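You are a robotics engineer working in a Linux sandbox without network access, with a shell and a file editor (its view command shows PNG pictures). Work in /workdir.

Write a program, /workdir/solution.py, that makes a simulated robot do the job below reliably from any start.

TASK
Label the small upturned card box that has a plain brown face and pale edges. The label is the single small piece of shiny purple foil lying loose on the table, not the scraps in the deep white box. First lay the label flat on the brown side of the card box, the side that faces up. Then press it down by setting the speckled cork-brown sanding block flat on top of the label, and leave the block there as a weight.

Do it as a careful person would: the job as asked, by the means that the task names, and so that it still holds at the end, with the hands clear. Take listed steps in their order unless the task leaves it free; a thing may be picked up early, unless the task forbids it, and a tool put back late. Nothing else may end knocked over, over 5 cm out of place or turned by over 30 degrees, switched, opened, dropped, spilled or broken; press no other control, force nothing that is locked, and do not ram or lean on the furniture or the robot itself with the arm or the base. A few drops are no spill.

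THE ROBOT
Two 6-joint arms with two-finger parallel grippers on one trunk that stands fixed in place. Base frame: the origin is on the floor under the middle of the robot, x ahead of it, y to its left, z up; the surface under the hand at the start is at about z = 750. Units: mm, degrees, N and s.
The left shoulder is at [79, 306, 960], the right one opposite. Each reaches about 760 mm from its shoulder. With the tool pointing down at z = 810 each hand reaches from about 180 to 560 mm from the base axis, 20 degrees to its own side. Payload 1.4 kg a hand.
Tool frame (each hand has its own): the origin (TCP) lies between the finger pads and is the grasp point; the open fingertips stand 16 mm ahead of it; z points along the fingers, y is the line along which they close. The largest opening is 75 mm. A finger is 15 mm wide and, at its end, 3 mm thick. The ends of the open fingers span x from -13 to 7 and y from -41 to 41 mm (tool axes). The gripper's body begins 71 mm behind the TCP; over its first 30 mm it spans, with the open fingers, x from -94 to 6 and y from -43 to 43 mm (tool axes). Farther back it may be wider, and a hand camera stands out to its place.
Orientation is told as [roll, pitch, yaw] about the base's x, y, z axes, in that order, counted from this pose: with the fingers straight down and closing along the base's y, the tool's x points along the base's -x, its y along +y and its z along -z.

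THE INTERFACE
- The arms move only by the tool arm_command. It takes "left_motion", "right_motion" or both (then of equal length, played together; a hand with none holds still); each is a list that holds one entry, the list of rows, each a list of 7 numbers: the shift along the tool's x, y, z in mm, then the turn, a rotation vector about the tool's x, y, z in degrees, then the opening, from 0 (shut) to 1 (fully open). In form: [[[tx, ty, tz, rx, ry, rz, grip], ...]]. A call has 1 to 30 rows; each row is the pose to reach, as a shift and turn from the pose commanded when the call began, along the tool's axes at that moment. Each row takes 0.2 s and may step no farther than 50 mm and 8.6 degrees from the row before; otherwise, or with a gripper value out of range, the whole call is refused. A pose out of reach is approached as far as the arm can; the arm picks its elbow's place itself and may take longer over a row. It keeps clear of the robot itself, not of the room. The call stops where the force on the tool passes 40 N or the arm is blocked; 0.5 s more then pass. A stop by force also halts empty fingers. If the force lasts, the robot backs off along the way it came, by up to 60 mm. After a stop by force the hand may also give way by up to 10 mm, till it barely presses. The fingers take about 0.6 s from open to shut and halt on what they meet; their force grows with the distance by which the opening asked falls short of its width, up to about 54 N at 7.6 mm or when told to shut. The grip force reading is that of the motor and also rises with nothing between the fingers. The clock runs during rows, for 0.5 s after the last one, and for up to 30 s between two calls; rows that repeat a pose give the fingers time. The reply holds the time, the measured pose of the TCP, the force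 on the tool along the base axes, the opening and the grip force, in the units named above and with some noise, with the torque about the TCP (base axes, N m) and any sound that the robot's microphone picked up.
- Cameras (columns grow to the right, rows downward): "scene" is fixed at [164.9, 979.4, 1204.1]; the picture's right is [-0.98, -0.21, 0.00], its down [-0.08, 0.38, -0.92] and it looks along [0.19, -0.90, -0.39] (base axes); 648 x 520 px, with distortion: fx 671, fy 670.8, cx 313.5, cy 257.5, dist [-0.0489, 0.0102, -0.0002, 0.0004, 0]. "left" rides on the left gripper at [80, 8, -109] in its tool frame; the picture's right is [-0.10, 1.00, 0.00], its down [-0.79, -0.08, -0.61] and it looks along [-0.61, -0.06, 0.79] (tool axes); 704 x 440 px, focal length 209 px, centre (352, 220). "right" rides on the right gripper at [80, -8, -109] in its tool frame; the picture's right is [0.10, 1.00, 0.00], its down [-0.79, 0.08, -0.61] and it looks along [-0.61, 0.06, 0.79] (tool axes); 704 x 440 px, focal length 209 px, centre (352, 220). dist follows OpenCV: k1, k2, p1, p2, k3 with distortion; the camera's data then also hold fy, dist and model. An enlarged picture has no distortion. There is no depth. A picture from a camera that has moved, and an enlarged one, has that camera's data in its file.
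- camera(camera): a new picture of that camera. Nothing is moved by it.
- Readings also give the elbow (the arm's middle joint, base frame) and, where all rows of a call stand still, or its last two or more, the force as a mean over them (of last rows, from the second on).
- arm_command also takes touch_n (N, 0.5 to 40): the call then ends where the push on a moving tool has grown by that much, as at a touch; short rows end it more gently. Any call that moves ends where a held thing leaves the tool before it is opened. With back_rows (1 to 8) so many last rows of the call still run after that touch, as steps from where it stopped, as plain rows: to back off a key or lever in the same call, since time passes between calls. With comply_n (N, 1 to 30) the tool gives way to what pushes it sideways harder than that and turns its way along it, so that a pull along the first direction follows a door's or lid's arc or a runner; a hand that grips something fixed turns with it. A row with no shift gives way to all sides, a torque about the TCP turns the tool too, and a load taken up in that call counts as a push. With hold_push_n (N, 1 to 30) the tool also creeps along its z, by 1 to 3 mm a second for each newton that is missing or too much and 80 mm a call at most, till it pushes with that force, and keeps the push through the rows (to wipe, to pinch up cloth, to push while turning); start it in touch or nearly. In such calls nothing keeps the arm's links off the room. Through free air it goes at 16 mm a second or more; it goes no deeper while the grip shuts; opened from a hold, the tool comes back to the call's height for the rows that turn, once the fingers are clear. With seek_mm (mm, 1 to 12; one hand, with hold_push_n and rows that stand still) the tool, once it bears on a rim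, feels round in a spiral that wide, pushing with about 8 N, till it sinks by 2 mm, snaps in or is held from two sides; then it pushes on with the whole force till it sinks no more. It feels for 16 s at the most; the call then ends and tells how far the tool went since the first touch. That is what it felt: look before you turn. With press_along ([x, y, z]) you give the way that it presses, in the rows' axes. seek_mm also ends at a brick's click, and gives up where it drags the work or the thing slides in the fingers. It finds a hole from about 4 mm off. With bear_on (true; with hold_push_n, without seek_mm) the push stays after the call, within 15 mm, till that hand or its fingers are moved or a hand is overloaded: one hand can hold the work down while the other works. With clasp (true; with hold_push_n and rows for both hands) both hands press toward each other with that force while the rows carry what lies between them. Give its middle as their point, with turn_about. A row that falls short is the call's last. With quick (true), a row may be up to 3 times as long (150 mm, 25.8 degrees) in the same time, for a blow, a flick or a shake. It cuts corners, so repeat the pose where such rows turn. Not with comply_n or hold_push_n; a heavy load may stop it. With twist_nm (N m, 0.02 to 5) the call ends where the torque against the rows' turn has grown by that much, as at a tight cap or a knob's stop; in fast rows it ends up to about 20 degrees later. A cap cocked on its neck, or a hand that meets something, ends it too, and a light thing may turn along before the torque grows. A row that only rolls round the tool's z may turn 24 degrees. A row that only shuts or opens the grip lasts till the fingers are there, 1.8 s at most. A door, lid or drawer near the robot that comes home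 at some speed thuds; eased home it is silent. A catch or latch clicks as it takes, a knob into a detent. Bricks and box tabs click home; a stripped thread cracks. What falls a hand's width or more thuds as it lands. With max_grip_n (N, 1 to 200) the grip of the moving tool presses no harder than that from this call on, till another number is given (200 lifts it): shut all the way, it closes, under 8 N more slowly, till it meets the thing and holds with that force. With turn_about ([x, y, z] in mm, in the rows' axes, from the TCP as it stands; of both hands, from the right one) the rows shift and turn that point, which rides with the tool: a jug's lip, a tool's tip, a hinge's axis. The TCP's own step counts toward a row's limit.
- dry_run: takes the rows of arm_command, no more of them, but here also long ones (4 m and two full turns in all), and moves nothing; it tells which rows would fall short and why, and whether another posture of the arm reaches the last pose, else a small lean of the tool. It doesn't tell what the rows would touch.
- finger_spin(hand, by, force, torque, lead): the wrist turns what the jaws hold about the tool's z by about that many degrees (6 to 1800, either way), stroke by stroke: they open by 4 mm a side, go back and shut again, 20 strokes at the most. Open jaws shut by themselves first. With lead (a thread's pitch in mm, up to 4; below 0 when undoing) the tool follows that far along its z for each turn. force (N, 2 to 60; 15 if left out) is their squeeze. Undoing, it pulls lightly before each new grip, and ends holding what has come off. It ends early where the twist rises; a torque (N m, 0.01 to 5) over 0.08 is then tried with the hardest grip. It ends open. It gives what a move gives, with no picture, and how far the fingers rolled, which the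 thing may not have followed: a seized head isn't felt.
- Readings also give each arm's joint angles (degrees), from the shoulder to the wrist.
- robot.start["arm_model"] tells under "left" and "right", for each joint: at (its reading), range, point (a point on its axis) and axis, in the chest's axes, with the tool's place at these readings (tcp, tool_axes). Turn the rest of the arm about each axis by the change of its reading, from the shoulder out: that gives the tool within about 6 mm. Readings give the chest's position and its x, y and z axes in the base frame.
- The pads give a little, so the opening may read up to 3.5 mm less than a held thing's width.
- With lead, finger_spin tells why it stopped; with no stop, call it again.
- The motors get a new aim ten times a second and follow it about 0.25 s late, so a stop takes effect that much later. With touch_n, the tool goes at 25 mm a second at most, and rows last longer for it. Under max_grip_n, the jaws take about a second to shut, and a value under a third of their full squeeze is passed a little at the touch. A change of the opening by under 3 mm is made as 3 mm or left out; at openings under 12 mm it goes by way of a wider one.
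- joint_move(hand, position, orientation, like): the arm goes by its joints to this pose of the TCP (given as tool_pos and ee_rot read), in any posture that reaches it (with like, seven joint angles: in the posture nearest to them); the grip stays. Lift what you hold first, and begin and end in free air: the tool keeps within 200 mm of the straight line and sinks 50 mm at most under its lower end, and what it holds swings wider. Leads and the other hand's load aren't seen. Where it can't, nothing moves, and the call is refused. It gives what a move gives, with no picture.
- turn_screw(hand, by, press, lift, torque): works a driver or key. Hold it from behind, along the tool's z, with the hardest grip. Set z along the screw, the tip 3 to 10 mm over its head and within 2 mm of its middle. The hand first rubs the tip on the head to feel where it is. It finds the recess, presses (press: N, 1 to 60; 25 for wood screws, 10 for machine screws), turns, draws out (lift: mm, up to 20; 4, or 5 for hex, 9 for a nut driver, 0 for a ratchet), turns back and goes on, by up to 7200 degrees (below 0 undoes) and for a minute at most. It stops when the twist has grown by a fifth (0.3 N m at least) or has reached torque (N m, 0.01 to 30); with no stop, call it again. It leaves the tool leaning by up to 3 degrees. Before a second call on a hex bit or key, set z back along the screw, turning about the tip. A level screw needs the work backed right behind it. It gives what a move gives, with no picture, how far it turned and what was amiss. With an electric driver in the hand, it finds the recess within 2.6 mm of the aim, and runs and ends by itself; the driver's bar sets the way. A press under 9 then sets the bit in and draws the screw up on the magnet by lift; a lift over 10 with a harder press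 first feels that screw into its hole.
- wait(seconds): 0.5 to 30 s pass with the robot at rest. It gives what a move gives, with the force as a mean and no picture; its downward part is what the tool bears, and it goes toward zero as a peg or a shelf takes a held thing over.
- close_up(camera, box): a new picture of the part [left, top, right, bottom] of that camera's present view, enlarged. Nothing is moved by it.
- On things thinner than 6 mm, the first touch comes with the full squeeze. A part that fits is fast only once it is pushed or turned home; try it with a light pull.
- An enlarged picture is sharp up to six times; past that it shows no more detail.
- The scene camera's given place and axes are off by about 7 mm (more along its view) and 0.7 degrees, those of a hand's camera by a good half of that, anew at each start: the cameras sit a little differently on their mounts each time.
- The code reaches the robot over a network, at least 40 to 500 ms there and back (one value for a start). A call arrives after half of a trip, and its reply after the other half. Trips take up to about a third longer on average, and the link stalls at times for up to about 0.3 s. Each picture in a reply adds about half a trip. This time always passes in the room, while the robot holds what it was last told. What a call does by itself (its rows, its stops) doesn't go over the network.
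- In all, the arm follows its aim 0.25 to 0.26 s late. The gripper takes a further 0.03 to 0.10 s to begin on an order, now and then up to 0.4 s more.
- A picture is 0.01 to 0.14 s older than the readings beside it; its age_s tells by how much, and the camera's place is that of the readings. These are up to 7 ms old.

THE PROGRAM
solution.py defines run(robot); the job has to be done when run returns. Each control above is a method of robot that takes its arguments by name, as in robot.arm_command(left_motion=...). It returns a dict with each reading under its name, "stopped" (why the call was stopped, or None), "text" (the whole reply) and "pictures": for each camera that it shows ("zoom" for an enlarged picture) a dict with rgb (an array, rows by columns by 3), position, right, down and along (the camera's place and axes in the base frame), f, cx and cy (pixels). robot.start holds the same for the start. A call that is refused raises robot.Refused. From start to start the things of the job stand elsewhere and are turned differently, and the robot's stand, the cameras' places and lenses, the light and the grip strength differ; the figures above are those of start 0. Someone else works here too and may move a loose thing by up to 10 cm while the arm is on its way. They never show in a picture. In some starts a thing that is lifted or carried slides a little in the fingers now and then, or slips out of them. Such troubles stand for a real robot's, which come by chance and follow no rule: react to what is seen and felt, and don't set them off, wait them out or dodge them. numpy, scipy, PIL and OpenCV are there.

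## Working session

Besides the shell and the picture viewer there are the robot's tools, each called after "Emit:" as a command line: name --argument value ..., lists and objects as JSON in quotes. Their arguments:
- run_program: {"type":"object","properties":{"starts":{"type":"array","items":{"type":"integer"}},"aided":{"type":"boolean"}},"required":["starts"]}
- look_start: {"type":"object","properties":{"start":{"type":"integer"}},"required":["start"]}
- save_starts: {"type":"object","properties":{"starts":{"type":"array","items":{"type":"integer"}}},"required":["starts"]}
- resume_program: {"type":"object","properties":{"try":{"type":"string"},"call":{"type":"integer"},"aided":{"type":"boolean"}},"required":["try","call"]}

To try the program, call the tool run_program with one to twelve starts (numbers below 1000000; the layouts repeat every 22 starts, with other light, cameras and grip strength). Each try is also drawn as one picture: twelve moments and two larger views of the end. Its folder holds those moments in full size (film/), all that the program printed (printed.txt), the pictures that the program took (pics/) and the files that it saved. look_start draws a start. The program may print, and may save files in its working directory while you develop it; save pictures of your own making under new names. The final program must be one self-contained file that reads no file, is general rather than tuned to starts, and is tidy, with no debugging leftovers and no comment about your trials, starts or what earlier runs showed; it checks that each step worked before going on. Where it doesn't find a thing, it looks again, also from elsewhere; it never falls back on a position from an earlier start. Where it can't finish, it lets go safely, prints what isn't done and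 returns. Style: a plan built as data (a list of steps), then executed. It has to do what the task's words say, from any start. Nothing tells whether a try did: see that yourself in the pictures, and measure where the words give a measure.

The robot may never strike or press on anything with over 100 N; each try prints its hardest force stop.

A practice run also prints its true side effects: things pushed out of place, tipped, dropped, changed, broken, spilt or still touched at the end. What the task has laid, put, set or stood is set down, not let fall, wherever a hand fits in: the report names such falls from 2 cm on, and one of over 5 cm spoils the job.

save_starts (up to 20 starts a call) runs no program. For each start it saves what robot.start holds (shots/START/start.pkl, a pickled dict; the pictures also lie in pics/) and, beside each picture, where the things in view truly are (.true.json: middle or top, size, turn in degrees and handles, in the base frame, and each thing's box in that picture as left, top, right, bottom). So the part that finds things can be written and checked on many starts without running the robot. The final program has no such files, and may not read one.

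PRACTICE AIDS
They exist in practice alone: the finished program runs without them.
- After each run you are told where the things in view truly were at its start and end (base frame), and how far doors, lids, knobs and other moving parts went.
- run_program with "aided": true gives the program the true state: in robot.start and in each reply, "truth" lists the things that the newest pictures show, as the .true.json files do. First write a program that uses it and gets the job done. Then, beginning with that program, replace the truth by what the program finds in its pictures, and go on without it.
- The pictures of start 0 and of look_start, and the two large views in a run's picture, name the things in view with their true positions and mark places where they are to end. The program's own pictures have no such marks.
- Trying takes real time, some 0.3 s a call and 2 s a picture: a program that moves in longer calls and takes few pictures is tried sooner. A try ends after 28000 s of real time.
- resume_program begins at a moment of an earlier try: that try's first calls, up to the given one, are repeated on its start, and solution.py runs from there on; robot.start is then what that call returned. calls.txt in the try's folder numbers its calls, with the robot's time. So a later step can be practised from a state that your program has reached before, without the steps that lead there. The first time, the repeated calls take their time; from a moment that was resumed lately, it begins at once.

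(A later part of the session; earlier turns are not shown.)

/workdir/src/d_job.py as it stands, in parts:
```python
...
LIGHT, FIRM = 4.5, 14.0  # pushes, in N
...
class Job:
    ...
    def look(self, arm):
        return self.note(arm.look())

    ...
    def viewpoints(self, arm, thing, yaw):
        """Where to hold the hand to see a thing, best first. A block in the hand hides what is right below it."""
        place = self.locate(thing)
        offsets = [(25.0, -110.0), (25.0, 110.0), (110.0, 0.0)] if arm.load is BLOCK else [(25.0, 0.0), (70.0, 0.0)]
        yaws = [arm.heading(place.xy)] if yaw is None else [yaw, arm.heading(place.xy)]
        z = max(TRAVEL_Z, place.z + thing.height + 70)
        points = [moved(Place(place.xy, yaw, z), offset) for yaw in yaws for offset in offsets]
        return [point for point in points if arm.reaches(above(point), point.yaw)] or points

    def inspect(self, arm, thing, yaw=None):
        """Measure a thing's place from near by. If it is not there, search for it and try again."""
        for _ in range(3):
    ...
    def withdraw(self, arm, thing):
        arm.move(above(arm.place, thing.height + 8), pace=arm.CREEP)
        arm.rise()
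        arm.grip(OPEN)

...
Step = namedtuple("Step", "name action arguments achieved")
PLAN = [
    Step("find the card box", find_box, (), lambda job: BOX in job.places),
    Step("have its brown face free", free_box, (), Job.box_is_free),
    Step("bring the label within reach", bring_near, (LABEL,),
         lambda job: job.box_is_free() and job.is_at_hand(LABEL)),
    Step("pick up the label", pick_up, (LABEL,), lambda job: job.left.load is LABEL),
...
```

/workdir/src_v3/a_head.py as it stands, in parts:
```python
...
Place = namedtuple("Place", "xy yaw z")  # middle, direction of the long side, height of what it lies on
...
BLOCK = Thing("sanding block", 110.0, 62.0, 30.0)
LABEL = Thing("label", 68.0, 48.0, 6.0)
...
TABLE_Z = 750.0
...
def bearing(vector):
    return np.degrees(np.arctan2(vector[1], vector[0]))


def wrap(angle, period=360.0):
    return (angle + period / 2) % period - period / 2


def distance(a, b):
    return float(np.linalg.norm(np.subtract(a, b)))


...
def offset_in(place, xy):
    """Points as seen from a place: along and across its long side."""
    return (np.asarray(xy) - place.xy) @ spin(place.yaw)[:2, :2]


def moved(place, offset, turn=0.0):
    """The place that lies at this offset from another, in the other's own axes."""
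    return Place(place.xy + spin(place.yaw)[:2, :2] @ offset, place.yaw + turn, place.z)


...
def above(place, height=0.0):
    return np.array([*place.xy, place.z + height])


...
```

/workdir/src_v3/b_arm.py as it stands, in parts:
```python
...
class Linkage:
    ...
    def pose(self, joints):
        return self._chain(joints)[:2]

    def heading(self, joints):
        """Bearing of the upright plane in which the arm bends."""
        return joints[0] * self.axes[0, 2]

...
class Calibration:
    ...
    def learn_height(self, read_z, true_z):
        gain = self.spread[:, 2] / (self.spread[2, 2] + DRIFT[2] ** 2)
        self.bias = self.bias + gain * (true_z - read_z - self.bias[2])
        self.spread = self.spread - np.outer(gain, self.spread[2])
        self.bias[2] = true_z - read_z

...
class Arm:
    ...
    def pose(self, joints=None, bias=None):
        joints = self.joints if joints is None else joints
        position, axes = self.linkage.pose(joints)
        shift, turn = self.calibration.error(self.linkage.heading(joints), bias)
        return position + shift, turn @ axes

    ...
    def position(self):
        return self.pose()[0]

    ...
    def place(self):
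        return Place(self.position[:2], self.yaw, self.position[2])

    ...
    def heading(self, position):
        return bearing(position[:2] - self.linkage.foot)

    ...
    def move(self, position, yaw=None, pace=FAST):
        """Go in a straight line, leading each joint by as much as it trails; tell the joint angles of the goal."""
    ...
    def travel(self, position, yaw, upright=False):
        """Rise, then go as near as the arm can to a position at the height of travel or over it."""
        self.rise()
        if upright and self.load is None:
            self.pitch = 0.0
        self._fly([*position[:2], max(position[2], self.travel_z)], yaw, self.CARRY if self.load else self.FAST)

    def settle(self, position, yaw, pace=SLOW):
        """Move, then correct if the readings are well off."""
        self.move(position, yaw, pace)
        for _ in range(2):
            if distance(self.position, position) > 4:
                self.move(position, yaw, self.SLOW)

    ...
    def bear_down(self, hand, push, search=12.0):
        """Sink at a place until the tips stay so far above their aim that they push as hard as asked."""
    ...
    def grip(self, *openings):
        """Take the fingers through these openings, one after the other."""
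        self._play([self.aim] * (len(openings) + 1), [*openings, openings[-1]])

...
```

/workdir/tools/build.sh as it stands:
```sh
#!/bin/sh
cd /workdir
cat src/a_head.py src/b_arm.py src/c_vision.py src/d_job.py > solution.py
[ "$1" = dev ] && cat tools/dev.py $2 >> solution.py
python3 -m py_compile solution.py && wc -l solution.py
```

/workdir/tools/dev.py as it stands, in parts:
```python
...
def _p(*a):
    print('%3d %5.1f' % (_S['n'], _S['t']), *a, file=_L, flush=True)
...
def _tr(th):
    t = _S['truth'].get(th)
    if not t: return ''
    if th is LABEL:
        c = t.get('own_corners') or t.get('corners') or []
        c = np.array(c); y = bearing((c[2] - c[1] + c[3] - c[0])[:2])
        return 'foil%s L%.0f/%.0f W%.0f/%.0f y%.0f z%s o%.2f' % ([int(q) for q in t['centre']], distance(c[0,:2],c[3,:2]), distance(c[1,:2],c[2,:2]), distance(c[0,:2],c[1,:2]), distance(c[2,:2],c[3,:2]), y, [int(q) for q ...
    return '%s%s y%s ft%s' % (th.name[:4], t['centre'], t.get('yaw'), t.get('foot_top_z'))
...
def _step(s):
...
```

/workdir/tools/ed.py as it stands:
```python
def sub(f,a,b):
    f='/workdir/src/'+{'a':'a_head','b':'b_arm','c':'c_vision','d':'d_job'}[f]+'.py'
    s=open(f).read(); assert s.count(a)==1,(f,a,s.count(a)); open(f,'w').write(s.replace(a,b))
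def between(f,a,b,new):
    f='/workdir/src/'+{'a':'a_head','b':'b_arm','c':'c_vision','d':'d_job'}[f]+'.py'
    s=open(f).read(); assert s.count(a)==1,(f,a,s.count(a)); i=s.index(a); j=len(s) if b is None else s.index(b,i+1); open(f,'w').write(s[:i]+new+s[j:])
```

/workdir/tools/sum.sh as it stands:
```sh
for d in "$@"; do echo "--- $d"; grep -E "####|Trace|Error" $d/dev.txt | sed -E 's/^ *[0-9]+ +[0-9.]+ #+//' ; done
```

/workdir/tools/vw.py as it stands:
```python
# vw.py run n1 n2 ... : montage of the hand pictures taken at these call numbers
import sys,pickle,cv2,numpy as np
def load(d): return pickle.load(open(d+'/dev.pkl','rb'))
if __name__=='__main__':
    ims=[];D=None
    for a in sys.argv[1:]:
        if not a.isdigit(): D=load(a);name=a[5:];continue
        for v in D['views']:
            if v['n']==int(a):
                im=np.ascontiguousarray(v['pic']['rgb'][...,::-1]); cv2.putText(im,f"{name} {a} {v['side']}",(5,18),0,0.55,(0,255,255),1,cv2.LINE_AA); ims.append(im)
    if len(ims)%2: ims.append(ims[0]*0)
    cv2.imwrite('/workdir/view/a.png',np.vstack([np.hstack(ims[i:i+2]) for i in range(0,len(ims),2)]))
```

```bash
cd /workdir && grep -E "move|=====" runs/046_start85/dev.txt | awk '{print}' | sed -E 's/ (sand|foil)\[.*//' | cut -c1-130 | tail -32
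```

```text
 37  73.0 l move [ 404.6  425.7  840. ] y-17 p0 v22 err [-1.1 -0.6 -0.3] dy-0.1 F [-0.4 -0.2  1.7] w74.8 
 40  78.1 l move [ 415.2  421.   815.2] y-18 p0 v5 err [-0.1  0.8  4.3] dy0.4 F [-4.6 -0.8  2.6] w31.3 
 41  79.6 l move [ 415.1  421.8  812.7] y-18 p0 v5 err [ 0.8  0.1  7. ] dy-0.1 F [-4.9 -1.3  4. ] w31.3 
 42  81.5 l move [ 415.9  421.9  805. ] y-18 p0 v5 err [-0.6  1.6 14. ] dy0.1 F [-1. -1.  8.] w31.3 
 43  83.4 l move [ 415.3  423.5  802.5] y-18 p0 v5 err [  0.1   0.5  16.4] dy0.2 F [-0.7 -1.3  8.9] w31.3 
 47  87.6 l move [ 417.5  428.5  833.1] y-19 p0 v5 err [-1.5  0.6 -3.7] dy0.0 F [-3.7 -2.  -0.1] w50.7 
 48  89.1 l move [ 415.9  429.1  864. ] y-18 p0 v22 err [ 0.3  0.9 -1.2] dy0.2 F [ 2.5 -0.7 -2.7] w50.7 
 50  91.7 l move [ 425.6  417.5  895. ] y-19 p0 v36 err [-0.5  0.2 -0.8] dy-0.3 F [-4.6  0.  -0.9] w74.6 
 51  91.7 ===== bring the block within reach
 52  95.6 l move [ 330.  230.  950.] y-14 p0 v36 err [-1.9  0.9 -0.2] dy0.1 F [ 1.2 -0.5 -0.3] w74.6 
 53  95.6 ===== pick up the block
 54 100.0 l move [341.3 -26.2 864. ] y-51 p0 v36 err [ 0.4  1.9  1.1] dy0.2 F [-4.4  6.2 -1.9] w74.6 
 56 103.0 l move [322.5 -18.5 864. ] y-22 p0 v36 err [ 0.2  0.1 -2.4] dy-0.1 F [ 4.  -4.4  0.2] w74.6 
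 57 104.9 l move [322.5 -18.5 794. ] y-21 p0 v22 err [ 0.4  0.8 -0.2] dy0.1 F [-0.7  0.9  1.6] w74.6 
 59 107.5 l move [322.5 -17.8 864. ] y-21 p0 v22 err [ 1.   0.2 -1.1] dy0.1 F [-0.8  0.6 -2.1] w74.6 
 59 107.5 ===== pick up the block
 60 110.5 l move [358.3 -14.2 864. ] y-53 p0 v36 err [-0.3  0.2 -0.2] dy0.0 F [-5.2  5.1 -1.8] w74.6 
 62 114.0 l move [336.7 -53.  864. ] y-20 p3 v36 err [-0.4  0.2 -2.8] dy-0.1 F [ 4.  -3.7  0.7] w74.6 
 63 115.9 l move [335.3 -73.  794. ] y-20 p3 v22 err [ 1.2  1.3 -0.2] dy-0.2 F [-4.7  5.6  0. ] w74.6 
 65 119.4 l move [337.  -72.1 760. ] y-20 p3 v5 err [ 0.5  0.3 -0.5] dy0.1 F [-0.7  0.9  1.8] w74.6 
 67 123.7 l move [337.5 -72.1 779.2] y-20 p3 v5 err [-0.1  1.7 -2.4] dy0.0 F [-0.6 -0.3 -2.3] w61.2
 68 126.0 l move [338.7 -50.4 873.2] y-20 p3 v22 err [-0.9  0.3 -2. ] dy-0.1 F [ 0.3 -1.  -0.9] w61.2
 69 126.0 ===== set the block on the label
 71 135.8 l move [ 337.4  518.4  895. ] y52 p3 v22 err [-1.6 -1.5 -1.2] dy-0.4 F [-3.7 -4.2 -0.9] w61.0
 73 138.9 l move [ 405.3  422.3  867.8] y48 p3 v22 err [-1.   0.9 -2.4] dy0.1 F [-7.8 -2.1 -0.1] w61.0
 74 140.2 l move [ 405.3  422.3  852.8] y48 p3 v10 err [ 0.7  0.3 -0.3] dy0.0 F [ 0.1 -0.5  0.7] w61.0
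 76 142.7 l move [ 406.3  423.5  840.7] y48 p3 v5 err [-1.9  0.9 -1.8] dy-0.1 F [ 0.7 -0.4  1.3] w61.0
 85 153.5 l move [ 404.3  424.3  866.1] y48 p3 v5 err [-1.4 -0.9 -1.8] dy0.0 F [-0.2 -0.2 -1.1] w75.0 
 87 156.1 l move [ 424.4  443.2  919. ] y47 p0 v36 err [ 0.4  0.3  1. ] dy-0.3 F [-4.8 -2.5 -2. ] w75.0 
 88 156.1 ===== take the hands clear
 89 158.6 l move [ 380.2  344.   975. ] y47 p0 v36 err [-0.4  0.6 -0.9] dy0.2 F [ 4.3  0.8  1. ] w75.0 
 90 161.8 l move [ 260.  340.  975.] y0 p0 v36 err [-2.4 -0.5  0.4] dy0.0 F [ 3.3  1.2  1.8] w75.0 
```

```bash
cd /workdir && python3 - <<'E'
import pickle, numpy as np, cv2
d=pickle.load(open('runs/046_start85/dev.pkl','rb'))
last=None
for i,o in enumerate(d['log']):
    for t in o.get('truth') or []:
        if t['name']=='wooden box' and abs(t['centre'][0]-369)<4 and abs(t['centre'][1]-580)<4:
            s=str({k:v for k,v in t.items() if k not in('box','name')})
            if s!=last: print(i,s[:400]); last=s
names=set()
for o in d['log']:
    for t in o.get('truth') or []:
        if t['centre'][1]>450: names.add((t['name'],tuple(t['centre']),str(t.get('foot_top_z')),str(t.get('size'))))
for n in sorted(names): 
    if 'sand' not in n[0]: print(n)
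E
python3 tools/vw.py runs/046_start85 72 75 runs/046_start76 13 34
```

```text
0 {'centre': [369.0, 580.0, 846.0], 'size': [99.0, 48.0, 26.0], 'yaw': 159.0, 'tilt': 72, 'foot_top_z': [801.0, 891.0]}
71 {'centre': [369.0, 580.0, 846.0], 'size': [99.0, 48.0, 26.0], 'yaw': 160.0, 'tilt': 72, 'foot_top_z': [801.0, 891.0]}
('swivel lid', (306.0, 612.0, 810.0), 'None', 'None')
('swivel lid', (308.0, 646.0, 809.0), 'None', 'None')
('swivel lid', (340.0, 671.0, 827.0), 'None', 'None')
('swivel lid', (361.0, 714.0, 881.0), 'None', 'None')
('swivel lid', (373.0, 596.0, 851.0), 'None', 'None')
('swivel lid', (475.0, 670.0, 865.0), 'None', 'None')
('swivel lid', (486.0, 640.0, 833.0), 'None', 'None')
('swivel lid', (493.0, 603.0, 785.0), 'None', 'None')
('swivel lid', (497.0, 606.0, 866.0), 'None', 'None')
('swivel lid', (588.0, 582.0, 833.0), 'None', 'None')
('wooden box', (307.0, 628.0, 809.0), '[755.0, 864.0]', '[99.0, 48.0, 26.0]')
('wooden box', (309.0, 662.0, 809.0), '[755.0, 862.0]', '[99.0, 48.0, 26.0]')
('wooden box', (356.0, 673.0, 827.0), '[803.0, 851.0]', '[99.0, 48.0, 26.0]')
('wooden box', (361.0, 714.0, 864.0), '[851.0, 877.0]', '[99.0, 48.0, 26.0]')
('wooden box', (369.0, 580.0, 846.0), '[801.0, 891.0]', '[99.0, 48.0, 26.0]')
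('wooden box', (410.0, 627.0, 823.0), '[810.0, 836.0]', '[99.0, 48.0, 26.0]')
('wooden box', (476.0, 666.0, 849.0), '[828.0, 870.0]', '[99.0, 48.0, 26.0]')
('wooden box', (486.0, 640.0, 816.0), '[803.0, 829.0]', '[99.0, 48.0, 26.0]')
('wooden box', (497.0, 606.0, 849.0), '[836.0, 862.0]', '[99.0, 48.0, 26.0]')
('wooden box', (588.0, 582.0, 816.0), '[803.0, 829.0]', '[99.0, 48.0, 26.0]')
```

View /workdir/view/a.png

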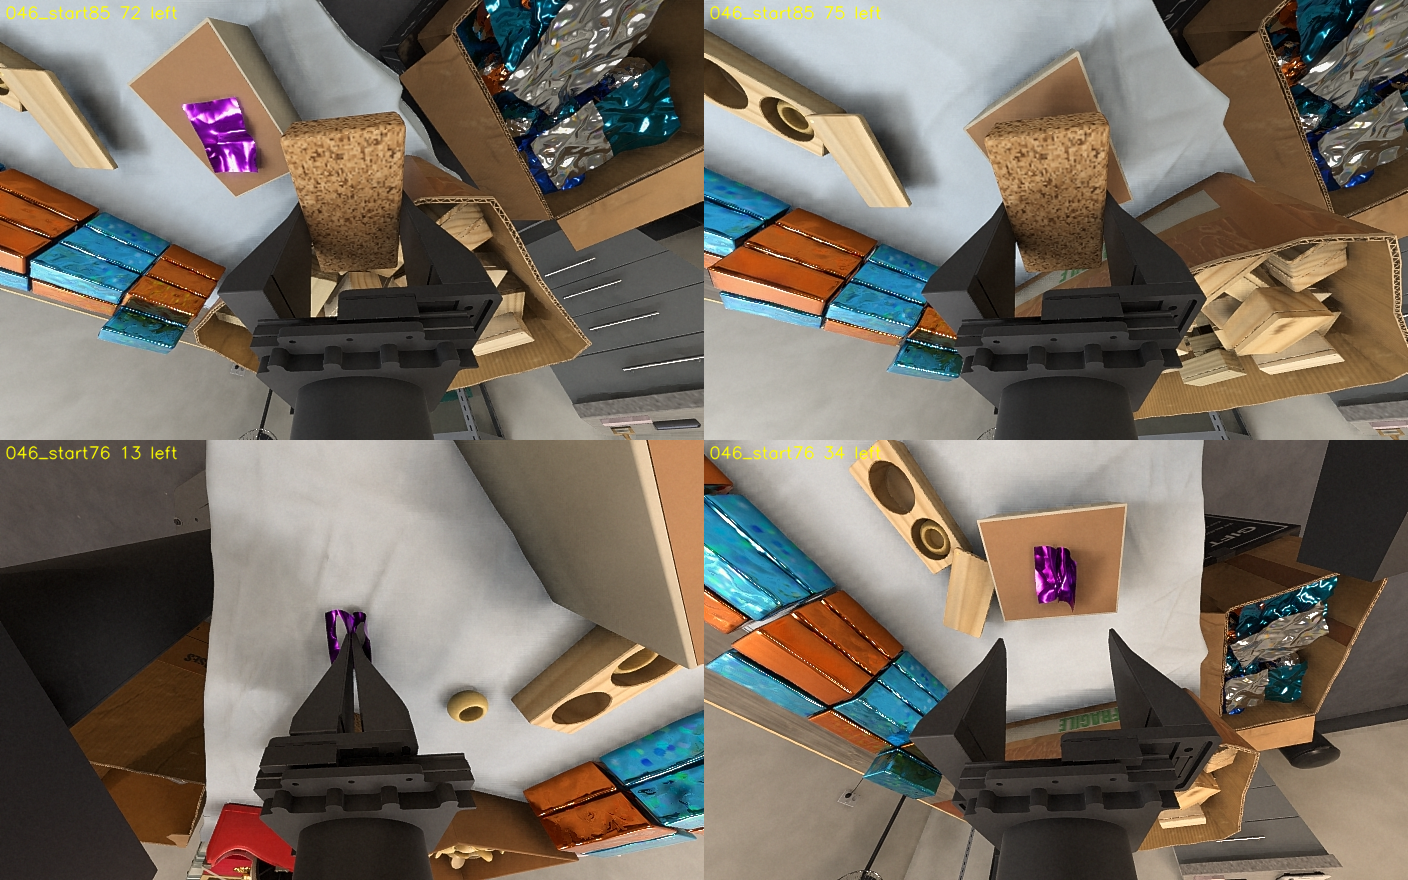

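```bash
cd /workdir && PYTHONPATH=tools python3 - <<'E'
from ed import *
sub('d', '''        points = [moved(Place(place.xy, yaw, z), offset) for yaw in yaws for offset in offsets]
''', '''        points = [moved(Place(place.xy, yaw, z), offset) for yaw in yaws for offset in offsets]
        if arm.load is BLOCK:  # it hangs low, so it rather stays on the side from which it comes
            origin = self.origins[-1].xy
            points.sort(key=lambda point: distance(point.xy, origin) > distance(place.xy, origin) + 45)
''')
E
cat tools/x2.py; ls runs/008* runs/009* | head -30; grep -l "edge pinch" -r runs --include=*.py | head; for r in runs/00[4-9]* runs/01[0-4]*; do echo "-- $r: $(grep -E '####' $r/dev.txt 2>/dev/null | head -4 | cut -c10-130 | tr '\n' '|')"; done | cut -c1-420
```

```text
# experiment: edge pinch with close-ups
PRESS,SPREAD,OFF=7.0,24.0,-34.0
_Z=[]
def _zoom(arm,tag,box=(252,120,452,260)):
    im=arm.robot.close_up(camera=arm.side,box=list(box))['pictures']['zoom']['rgb']
    im=cv2.resize(np.ascontiguousarray(im[...,::-1]),(400,280)); im=(255*(im/255.)**0.7).astype(np.uint8); cv2.putText(im,tag,(5,18),0,0.55,(0,255,255),1,cv2.LINE_AA); _Z.append(im)
    z=_Z+[im*0]*(-len(_Z)%4); cv2.imwrite('zooms.png',np.vstack([np.hstack(z[i:i+4]) for i in range(0,len(z),4)]))
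def pinch_label(job, arm, hand):
    arm.grip(SPREAD)
    arm.bear_down(hand, press=PRESS); _zoom(arm,'pressed')
    arm.calibration.learn_height(arm.linkage.pose(arm.joints)[0][2], hand.z)
    for w in (15,8,0):
        arm.grip(w+4,w); _zoom(arm,'w%d'%w); _p('#### w%.1f'%arm.width, _tr(LABEL))
    job.label_smoothed = False
    if arm.width < 0.4:
        raise Setback("the fingertips slid over the label")
def spread_label(arm, hand):
    _zoom(arm,'held')
    arm.bear_down(hand, LIGHT); _zoom(arm,'down')
    arm.let_go(6.0, 12.0); _zoom(arm,'w12'); _p('#### w%.1f'%arm.width, _tr(LABEL))
    arm.move(above(hand,20)); arm.grip(OPEN); _zoom(arm,'after',(252,90,452,230))
GRASPS[LABEL]=GRASPS[LABEL]._replace(take=pinch_label,release=spread_label,hold=Hold((0.0,OFF),90.0,1.0))
def label_hold(view):
    return view.arm.hold._replace(offset=(0.0,OFF*0.8)) if view.arm.width>0.4 else None
GRASPS[LABEL]=GRASPS[LABEL]._replace(measure=label_hold)
PLAN[:]=PLAN[:5]
MOST_SETBACKS=0
runs/008_start0:
calls.txt
dev.pkl
dev.txt
film
film.png
pics
printed.txt
solution.py

runs/009_start0:
calls.txt
dev.pkl
dev.txt
film
film.png
pics
printed.txt
solution.py
runs/030_start30/solution.py
runs/030_start35/solution.py
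-- runs/004_start6: 
-- runs/005_start14: 
-- runs/006_start6: 
-- runs/007_start16: 
-- runs/007_start3: 
-- runs/007_start5: 
-- runs/008_start0: 
-- runs/009_start0: 
-- runs/010_start0: 
-- runs/011_start0: 
-- runs/011_start3: 
-- runs/012_start0:  ##### variant {}| ##### laid foil[423.0, 449.0, 822.0] z[822, 819, 829, 825] open0.98| ##### variant {'spread': 18.0, 'closing': (13.0, 8.0, 4.0, 0.0)}| ##### laid foil[311.0, 201.0, 753.0] z[756, 753, 761, 754] open0.84|
-- runs/012_start12:  ##### variant {'closing': (0.0,), 'mg': 14}| ##### variant {'closing': (15.0, 8.0, 0.0), 'press': 3.0}| ##### variant {}| ##### laid foil[363.0, 226.0, 823.0] z[827, 827, 832, 831] open0.85|
-- runs/012_start14:  ##### variant {'spread': 18.0, 'closing': (13.0, 8.0, 4.0, 0.0)}| ##### variant {'closing': (0.0,), 'mg': 14}| ##### variant {'closing': (15.0, 8.0, 0.0), 'press': 3.0}|
-- runs/012_start4:  ##### variant {'closing': (15.0, 8.0, 0.0), 'press': 3.0}| ##### laid foil[363.0, 232.0, 822.0] z[828, 829, 823, 827] open0.9| ##### variant {}| ##### laid foil[315.0, 0.0, 754.0] z[762, 751, 756, 763] open0.74|
-- runs/013_start12: 
-- runs/013_start14:  ##### laid foil[401.0, 286.0, 823.0] z[833, 826, 834, 830] open0.82| ##### laid foil[402.0, 285.0, 823.0] z[829, 828, 833, 830] open0.73|
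-- runs/013_start7:  ##### laid foil[283.0, 291.0, 823.0] z[839, 831, 833, 825] open0.81| ##### laid foil[287.0, 290.0, 823.0] z[833, 829, 832, 821] open0.65|
-- runs/014_start12: 
```

```bash
cd /workdir && for r in runs/030*; do echo "-- $r"; grep -E '####' $r/dev.txt | cut -c10-150; ls $r; done
```

```text
-- runs/030_start30
 #### w14.9 foil[428, 207, 753] L67/68 W48/48 y26 z[7, 0, 0, 6] o1.00
 #### w9.0 foil[430, 204, 753] L51/63 W49/39 y27 z[7, 5, 0, 10] o0.98
 #### w0.3 foil[433, 208, 755] L51/63 W48/39 y26 z[12, 7, 0, 10] o0.97
 ####!!!!! pick up the label Setback('the fingertips slid over the label') foil[433, 208, 755] L51/63 W48/39 y26 z[12, 7, 0, 10] o0.97
 #### END t40 foil[410, 244, 753] L54/53 W45/40 y75 z[2, 3, 0, 14] o0.93 card[437.0, 332.0, 784.0] y-3.0 ft[750.0, 819.0] sand[432.0, 104.0, 
calls.txt
dev.pkl
dev.txt
film
film.png
pics
printed.txt
solution.py
zooms.png
-- runs/030_start35
 #### w15.2 foil[277, 57, 754] L67/69 W47/48 y27 z[11, 1, 0, 7] o1.00
 #### w8.3 foil[279, 59, 754] L48/64 W48/40 y18 z[0, 6, 1, 9] o0.90
 #### w0.0 foil[287, 65, 760] L45/57 W46/41 y21 z[28, 15, 8, 0] o0.72
 ####!!!!! pick up the label Setback('the fingertips slid over the label') foil[287, 65, 760] L45/57 W46/41 y21 z[28, 15, 8, 0] o0.72
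 #### END t40 foil[283, 68, 756] L54/55 W49/36 y21 z[6, 6, 21, 0] o0.79 card[259.0, 253.0, 784.0] y-83.0 ft[750.0, 819.0] sand[325.0, -83.0, 
calls.txt
dev.pkl
dev.txt
film
film.png
pics
printed.txt
solution.py
zooms.png
```

View /workdir/runs/030_start30/zooms.png

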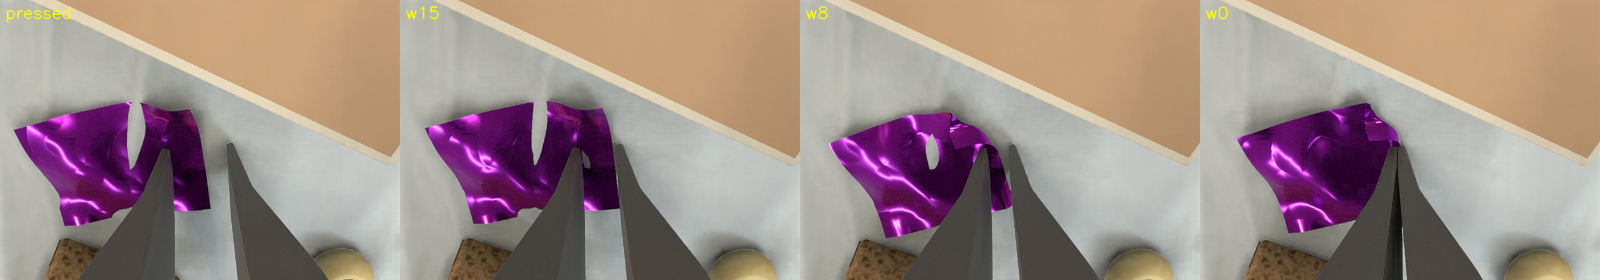

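```bash
cd /workdir && cp -r src src_v4 && cat > tools/x22.py <<'E'

# experiment: corner pinch
TRIALS=[((1,1),16,26,5,0.5),((-1,-1),16,26,5,0.5),((-1,1),16,26,5,0.5),((1,-1),16,26,5,0.5)]
_Z=[]
def _zoom(arm,tag,box=(252,110,452,250)):
    im=arm.robot.close_up(camera=arm.side,box=list(box))['pictures']['zoom']['rgb']
    im=cv2.resize(np.ascontiguousarray(im[...,::-1]),(330,231)); im=(255*(im/255.)**0.7).astype(np.uint8); cv2.putText(im,tag,(5,18),0,0.55,(0,255,255),1,cv2.LINE_AA); _Z.append(im)
    z=_Z+[im*0]*(-len(_Z)%4); cv2.imwrite('zooms.png',np.vstack([np.hstack(z[i:i+4]) for i in range(0,len(z),4)]))
def _trial(job,arm,corner,inner,spread,push,roll,yaw0):
    sx,sy=corner; b=np.array([sx,sy])/2**.5
    def hand_for(place,yaw=None):
        place=place._replace(yaw=yaw0+wrap(place.yaw-yaw0,180))
        h=moved(place,np.array([34*sx,24*sy])-(inner-spread/2)*b,bearing(b)+90)._replace(z=TABLE_Z+1)
        ref=arm.heading(h.xy)-15 if yaw is None else yaw
        y=ref+wrap(h.yaw-ref,180)
        return h._replace(yaw=y), (1 if abs(wrap(y-h.yaw))<90 else -1), place
    hand,side,place=hand_for(job.inspect(arm,LABEL))   # side: +1 if the left finger is the inner one
    arm.roll=arm.LEVEL-side*roll
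    arm.travel(above(hand,20),hand.yaw)
    for _ in range(3):
        arm.settle(above(hand,20),hand.yaw,arm.CARRY)
        hand,side,place=hand_for(job.look(arm)[LABEL],hand.yaw)
        if distance(hand.xy,arm.position[:2])<3: break
    arm.grip(spread); arm.bear_down(hand,push)
    arm.calibration.learn_height(arm.linkage.pose(arm.joints)[0][2], hand.z)
    k={(-1,1):0,(-1,-1):1,(1,-1):2,(1,1):3}[corner]
    c=np.array(_S['truth'][LABEL]['own_corners'][k]); 
    _p('#### TRIAL c%d in%d sp%d push%d roll%.1f side%d'%(k,inner,spread,push,roll,side),'corner',offset_in(arm.place,c[:2])*[1,-side],'h%.0f'%(c[2]-750)); _zoom(arm,'c%d down'%k)
    arm.grip(*np.linspace(spread,0,round(spread/5)+1)[1:]); _p('####  shut w%.1f'%arm.width,_tr(LABEL)); _zoom(arm,'shut %.1f'%arm.width)
    here=arm.place
    arm.move(above(here,20),pace=arm.CREEP); arm.move(above(here,100),here.yaw,arm.CARRY); arm.move(above(here,100)+[0,60,0],here.yaw+10,arm.CARRY); arm.move(above(here,60),here.yaw,arm.CARRY)
    _p('####  up   w%.1f'%arm.width,_tr(LABEL)); _zoom(arm,'up')
    arm.move(above(here,20),here.yaw,arm.SLOW); arm.bear_down(here,LIGHT); arm.grip(6.0,12.0); job.withdraw(arm,LABEL); arm.roll=arm.LEVEL
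    place=job.inspect(arm,LABEL); _zoom(arm,'after',(282,110,422,208))
    return yaw0+wrap(place.yaw-yaw0,180)
def _exp(job):
    yaw0=27
    for t in TRIALS: yaw0=_trial(job,job.left,*t,yaw0)
PLAN[:]=[PLAN[0],_step(Step('exp',_exp,(),lambda job: bool(_Z)))]
MOST_SETBACKS=0
E
sh tools/build.sh dev tools/x22.py
```

```text
1377 solution.py
```

Emit:
run_program --starts '[66,70]' --aided true

```text
start 66: the program ran to its end; ended at 177 s after 109 calls; force stops 0; side effects: none; picture: runs/047_start66/film.png
truly, at the start (base frame, mm): offcut of foil middle [325.0, 205.0, 754.0], its own corners [[283.0, 211.0, 761.0], [306.0, 169.0, 754.0], [367.0, 200.0, 756.0], [342.0, 241.0, 760.0]], 100% lying open; upturned card box middle [425.0, 447.0, 784.0], turned -60.0 degrees; sanding block middle [284.0, 40.0, 765.0], turned -77.0 degrees; free end of the tape middle [283.0, -178.0, 828.0], slid to 0.0 (shut 0.0, open 45.0); tape roll middle [367.0, -176.0, 808.0], turned to 0.0 degrees (shut 0.0, open 360.0); red tape dispenser middle [355.0, -176.0, 798.0], turned -89.0 degrees; wooden pot middle [440.0, 188.0, 758.0], turned -50.0 degrees; wooden pot lid middle [557.0, 12.0, 782.0], turned -108.0 degrees; swivel lid middle [498.0, 343.0, 780.0], turned to 128.7 degrees (shut 0.0, open 135.0); wooden pot middle [555.0, -9.0, 779.0], turned -115.0 degrees; wooden pot lid middle [553.0, -42.0, 774.0], turned -87.0 degrees; wooden pot middle [498.0, 278.0, 761.0], turned -80.0 degrees; wooden box middle [500.0, 255.0, 763.0], turned -86.0 degrees; wooden pot middle [547.0, -55.0, 762.0], turned -142.0 degrees; small patterned box middle [332.0, -247.0, 758.0], turned -92.0 degrees; wooden pot middle [552.0, -77.0, 780.0], turned -95.0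 degrees
truly, at the end (base frame, mm): offcut of foil middle [316.0, 202.0, 758.0], its own corners [[279.0, 195.0, 762.0], [312.0, 178.0, 760.0], [344.0, 206.0, 760.0], [323.0, 223.0, 769.0]], 75% lying open; upturned card box middle [425.0, 447.0, 784.0], turned -60.0 degrees; sanding block middle [284.0, 40.0, 765.0], turned -77.0 degrees; wooden pot middle [440.0, 188.0, 758.0], turned -50.0 degrees; wooden box middle [500.0, 255.0, 763.0], turned -86.0 degrees; wooden pot middle [498.0, 278.0, 761.0], turned -80.0 degrees; free end of the tape middle [283.0, -178.0, 828.0], slid to 0.0 (shut 0.0, open 45.0); red gift box lid middle [336.0, -366.0, 783.0], turned -93.0 degrees; swivel lid middle [498.0, 343.0, 780.0], turned to 128.7 degrees (shut 0.0, open 135.0); small patterned box middle [332.0, -247.0, 758.0], turned -92.0 degrees; offcut of foil middle [511.0, -316.0, 933.0], its own corners [[472.0, -277.0, 920.0], [499.0, -371.0, 932.0], [552.0, -355.0, 946.0], [526.0, -263.0, 927.0]], 100% lying open; tape roll middle [367.0, -176.0, 808.0], turned to 0.0 degrees (shut 0.0, open 360.0); ball of spoilt foil middle [499.0, -256.0, 910.0], turned 98.0 degrees; red tape dispenser middle [355.0, -176.0, 798.0], turned -89.0 degrees; wooden pot lid middle [557.0, 12.0, 782.0], turned -108.0 degrees; ball of spoilt foil middle [548.0, -243.0, 910.0], turned 51.0 degrees
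truly, parts that move: free end of the tape slides from 0 (shut) to 45 (open) mm: 0 at the start, 0 to 0 on the way, 0 at the end; tape roll turns from 0 (shut) to 360 (open) degrees: 0 at the start, 0 to 0 on the way, 0 at the end; swivel lid turns from 0 (shut) to 135 (open) degrees: 128.7 at the start, 128.7 to 128.7 on the way, 128.7 at the end; swivel lid turns from 0 (shut) to 135 (open) degrees: 128.7 at the start, 128.7 to 128.7 on the way, 128.7 at the end; swivel lid turns from 0 (shut) to 135 (open) degrees: -0 at the start, -0 to -0 on the way, -0 at the end; swivel lid turns from 0 (shut) to 135 (open) degrees: 0 at the start, 0 to 0 on the way, 0 at the end; swivel lid turns from 0 (shut) to 135 (open) degrees: 0 at the start, 0 to 0 on the way, 0 at the end; swivel lid turns from 0 (shut) to 135 (open) degrees: -0 at the start, -0 to -0 on the way, -0 at the end
Done: the label lies on the box, under the sanding block.

start 70: the program ran to its end; ended at 87 s after 43 calls; force stops 0; side effects: none; picture: runs/047_start70/film.png
truly, at the start (base frame, mm): offcut of foil middle [325.0, 5.0, 754.0], its own corners [[283.0, 11.0, 761.0], [306.0, -31.0, 754.0], [367.0, 0.0, 756.0], [342.0, 41.0, 760.0]], 100% lying open; upturned card box middle [363.0, 238.0, 784.0], turned 142.0 degrees; sanding block middle [276.0, -87.0, 765.0], turned -80.0 degrees; wooden pot middle [440.0, -12.0, 758.0], turned -50.0 degrees; swivel lid middle [497.0, 143.0, 780.0], turned to 128.7 degrees (shut 0.0, open 135.0); wooden pot middle [498.0, 78.0, 761.0], turned -80.0 degrees; free end of the tape middle [283.0, -378.0, 828.0], slid to 0.0 (shut 0.0, open 45.0); wooden box middle [500.0, 55.0, 763.0], turned -86.0 degrees; tape roll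 middle [367.0, -376.0, 808.0], turned to 0.0 degrees (shut 0.0, open 360.0); wooden pot lid middle [557.0, -188.0, 782.0], turned -108.0 degrees; wooden box middle [319.0, 430.0, 846.0], turned 159.0 degrees; red tape dispenser middle [355.0, -376.0, 798.0], turned -89.0 degrees; swivel lid middle [323.0, 446.0, 851.0], turned to -0.0 degrees (shut 0.0, open 135.0); wooden pot middle [586.0, -200.0, 783.0], turned 123.0 degrees; wooden pot lid middle [584.0, -227.0, 774.0], turned -86.0 degrees; wooden pot lid middle [583.0, -264.0, 776.0], turned -90.0 degrees
truly, at the end (base frame, mm): offcut of foil middle [327.0, 9.0, 753.0], its own corners [[285.0, 8.0, 760.0], [315.0, -30.0, 754.0], [369.0, 11.0, 754.0], [336.0, 37.0, 751.0]], 100% lying open; upturned card box middle [363.0, 238.0, 784.0], turned 142.0 degrees; sanding block middle [278.0, -77.0, 765.0], turned -80.0 degrees; free end of the tape middle [283.0, -378.0, 828.0], slid to 0.0 (shut 0.0, open 45.0); wooden pot middle [440.0, -12.0, 758.0], turned -50.0 degrees; tape roll middle [367.0, -376.0, 808.0], turned to 0.0 degrees (shut 0.0, open 360.0); red tape dispenser middle [355.0, -376.0, 798.0], turned -89.0 degrees; wooden box middle [500.0, 55.0, 763.0], turned -86.0 degrees; wooden pot middle [498.0, 78.0, 761.0], turned -80.0 degrees; small patterned box middle [332.0, -447.0, 758.0], turned -92.0 degrees; swivel lid middle [497.0, 143.0, 780.0], turned to 128.7 degrees (shut 0.0, open 135.0); red gift box lid middle [336.0, -566.0, 783.0], turned -93.0 degrees; offcut of foil middle [511.0, -516.0, 933.0], its own corners [[472.0, -477.0, 920.0], [499.0, -571.0, 932.0], [552.0, -555.0, 946.0], [526.0, -463.0, 927.0]], 100% lying open; ball of spoilt foil middle [497.0, -545.0, 911.0], turned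 -74.0 degrees; wooden pot middle [586.0, -200.0, 783.0], turned 123.0 degrees; wooden pot lid middle [584.0, -227.0, 774.0], turned -86.0 degrees
truly, parts that move: swivel lid turns from 0 (shut) to 135 (open) degrees: 128.7 at the start, 128.7 to 128.7 on the way, 128.7 at the end; free end of the tape slides from 0 (shut) to 45 (open) mm: 0 at the start, 0 to 0 on the way, 0 at the end; tape roll turns from 0 (shut) to 360 (open) degrees: 0 at the start, 0 to 0 on the way, 0 at the end; swivel lid turns from 0 (shut) to 135 (open) degrees: -0 at the start, -0 to -0 on the way, -0 at the end; swivel lid turns from 0 (shut) to 135 (open) degrees: -0 at the start, -0 to -0 on the way, -0 at the end; swivel lid turns from 0 (shut) to 135 (open) degrees: -0 at the start, -0 to -0 on the way, -0 at the end; swivel lid turns from 0 (shut) to 135 (open) degrees: 128.7 at the start, 128.7 to 128.7 on the way, 128.7 at the end; swivel lid turns from 0 (shut) to 135 (open) degrees: 0 at the start, 0 to 0 on the way, 0 at the end
exp: the left hand did not come to bear at the height of 751
Done: the label lies on the box, under the sanding block.
```

```bash
cd /workdir; sh tools/sum.sh runs/047_* | cut -c1-130
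```

```text
--- runs/047_start66
 TRIAL c3 in16 sp26 push5 roll0.5 side-1 corner [ 4.4  3.7] h4
  shut w1.2 foil[328, 210, 754] L55/68 W46/43 y26 z[15, 3, 2, 0] o1.00
  up   w1.2 foil[328, 211, 800] L57/63 W45/42 y25 z[19, 0, 29, 29] o0.93
   withdrawn foil[322, 208, 754] L57/68 W48/42 y22 z[12, 1, 0, 0] o1.00
 TRIAL c1 in16 sp26 push5 roll0.5 side1 corner [ 1.5  3.1] h5
  shut w1.1 foil[317, 204, 757] L57/53 W43/42 y21 z[0, 5, 17, 9] o0.94
  up   w1.1 foil[315, 200, 795] L53/53 W43/41 y19 z[22, 38, 13, 0] o0.84
   withdrawn foil[313, 209, 755] L57/55 W43/42 y22 z[0, 10, 11, 5] o0.95
 TRIAL c0 in16 sp26 push5 roll0.5 side1 corner [ 6.4  2.2] h0
  shut w0.0 foil[312, 209, 755] L55/55 W40/42 y24 z[0, 11, 13, 8] o0.92
  up   w0.0 foil[311, 209, 755] L55/54 W40/42 y23 z[0, 8, 9, 4] o0.92
   withdrawn foil[317, 208, 755] L55/54 W40/43 y22 z[0, 8, 9, 4] o0.92
 TRIAL c2 in16 sp26 push5 roll0.5 side-1 corner [-1.6  6.1] h0
  shut w0.0 foil[331, 199, 764] L47/39 W32/23 y49 z[39, 20, 0, 14] o0.66
  up   w0.0 foil[323, 199, 758] L53/44 W38/29 y37 z[4, 2, 0, 11] o0.72
   withdrawn foil[316, 202, 758] L52/43 W37/27 y36 z[2, 0, 0, 9] o0.75
 END t177 foil[316, 202, 758] L52/43 W37/27 y36 z[2, 0, 0, 9] o0.75 card[425.0, 447.0, 784.0] y-60.0 ft[750.0, 819.0] sand[284.0, 
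--- runs/047_start70
 TRIAL c3 in16 sp26 push5 roll0.5 side-1 corner [  3.3  12.2] h3
  shut w1.6 foil[331, 11, 753] L57/69 W48/42 y33 z[11, 4, 5, 0] o1.00
  up   w1.6 foil[335, 22, 786] L49/46 W40/41 y17 z[28, 0, 50, 59] o0.57
   withdrawn foil[327, 9, 753] L59/68 W48/42 y34 z[9, 3, 3, 0] o1.00
!!!!! exp Setback('the left hand did not come to bear at the height of 751') foil[327, 9, 753] L59/68 W48/42 y34 z[9, 3, 3, 0] o1.
 END t87 foil[327, 9, 753] L59/68 W48/42 y34 z[9, 3, 3, 0] o1.00 card[363.0, 238.0, 784.0] y142.0 ft[750.0, 819.0] sand[278.0, -77
```

View /workdir/runs/047_start66/zooms.png

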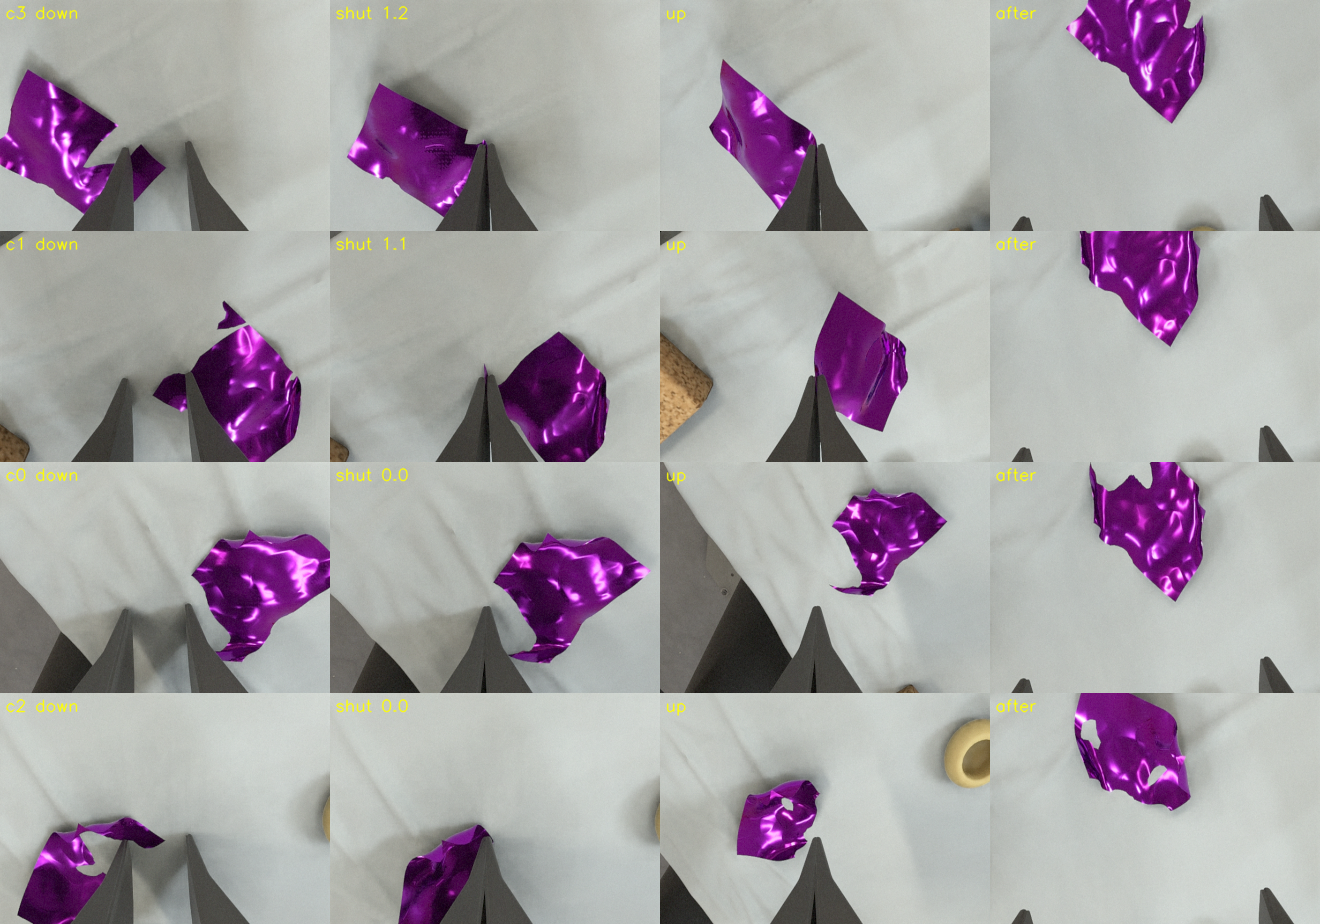

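```bash
cd /workdir && grep -l "label is not in the hand" runs/*/dev.txt; echo ---; grep -h "held thing left" runs/*/dev.txt | sed -E 's/^ *[0-9]+ +[0-9.]+ //' | cut -c1-50 | sort | uniq -c; ls -d runs/*/ | wc -l; cat tools/ed.py
```

```text
runs/009_start0/dev.txt
runs/012_start12/dev.txt
runs/012_start14/dev.txt
runs/012_start4/dev.txt
runs/013_start12/dev.txt
runs/016_start9/dev.txt
runs/017_start12/dev.txt
runs/017_start13/dev.txt
runs/017_start14/dev.txt
runs/017_start17/dev.txt
runs/017_start4/dev.txt
runs/017_start9/dev.txt
runs/025_start30/dev.txt
runs/039_start46/dev.txt
---
      2 !!!!! Setback('the left arm was stopped: stopped i
      1 ####!!!!! lay the label on the box Setback('the le
      3 ####!!!!! pick up the block Setback('the left arm 
      1 ####!!!!! pick up the label Setback('the left arm 
165
def sub(f,a,b):
    f='/workdir/src/'+{'a':'a_head','b':'b_arm','c':'c_vision','d':'d_job'}[f]+'.py'
    s=open(f).read(); assert s.count(a)==1,(f,a,s.count(a)); open(f,'w').write(s.replace(a,b))
def between(f,a,b,new):
    f='/workdir/src/'+{'a':'a_head','b':'b_arm','c':'c_vision','d':'d_job'}[f]+'.py'
    s=open(f).read(); assert s.count(a)==1,(f,a,s.count(a)); i=s.index(a); j=len(s) if b is None else s.index(b,i+1); open(f,'w').write(s[:i]+new+s[j:])
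```

```bash
cd /workdir && grep -h -B5 "held thing left" runs/0[2-4]*/dev.txt | grep -B5 -E "!!! (lay|pick up the label)" | cut -c1-230
```

```text
 15  35.5 l move [ 320.3  210.5  771. ] y-63 p0 v5 err [ 1.   0.5  0.3] dy0.0 F [ 0.4  0.  -2.2] w1.5 foil[326, 206, 770] L41/48 W45/45 y39 z[0, 7, 11, 13] o0.71
 16  37.8 l move [ 321.2  211.   864. ] y-63 p0 v22 err [-0.4  1.3 -0.4] dy0.0 F [ 0.1 -0.3 -1.8] w1.5 foil[325, 207, 861] L41/47 W45/46 y40 z[0, 7, 11, 12] o0.73
 17  37.8 l LOOK   | b [-1.2 -1.1  0.2] sd [ 0.2  0.4  0.8] tw0.0 m [ 0.8 -1.2  5.6] 2 hold [ 0.9  7.5] 1.0
 17  37.8 #### pick foil[325, 207, 861] L41/47 W45/46 y40 z[0, 7, 11, 12] o0.73 
 17  37.8 ===== lay the label on the box
 18  40.7 ####!!!!! lay the label on the box Setback('the left arm was stopped: stopped in row 9 (left hand): the held thing left the tool; the commanded pose is now the measured one') foil[352, 291, 754] L41/49 W45/45 y39 z[2, 0,
--
 11  21.8    learn_height [-2.2 -2.6 -2.1]
 12  24.1 l grip 15.0 w 13.4 F 7.4 [ 272.7   51.2  750.9] foil[278, 57, 753] L63/60 W49/46 y28 z[0, 0, 7, 8] o1.00 sand[325.0, -83.0, 765.0] y34.0 ft[750.0, 780.0]
 13  25.5 l move [ 272.7   51.2  755.4] y-62 p0 v5 err [-1.3  1.1  1.5] dy0.0 F [-0.8 -0.5 -2.9] w13.3 
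 14  27.1 l grip 0.0 w 0.8 F 0.3 [ 272.4   51.5  758.1] foil[280, 57, 758] L27/50 W43/47 y5 z[8, 0, 9, 20] o0.75 sand[325.0, -83.0, 765.0] y34.0 ft[750.0, 780.0]
 15  29.4 l move [ 272.4   51.5  778.1] y-62 p0 v5 err [ 0.1 -0.1  0.5] dy0.0 F [-0.4  1.4 -1.3] w0.8 foil[280, 55, 772] L36/42 W39/44 y20 z[10, 0, 28, 10] o0.69
 16  31.3 ####!!!!! pick up the label Setback('the left arm was stopped: stopped in row 4 (left hand): the held thing left the tool; the commanded pose is now the measured one') foil[283, 51, 758] L29/48 W38/46 y42 z[15, 0, 3, 22]
```

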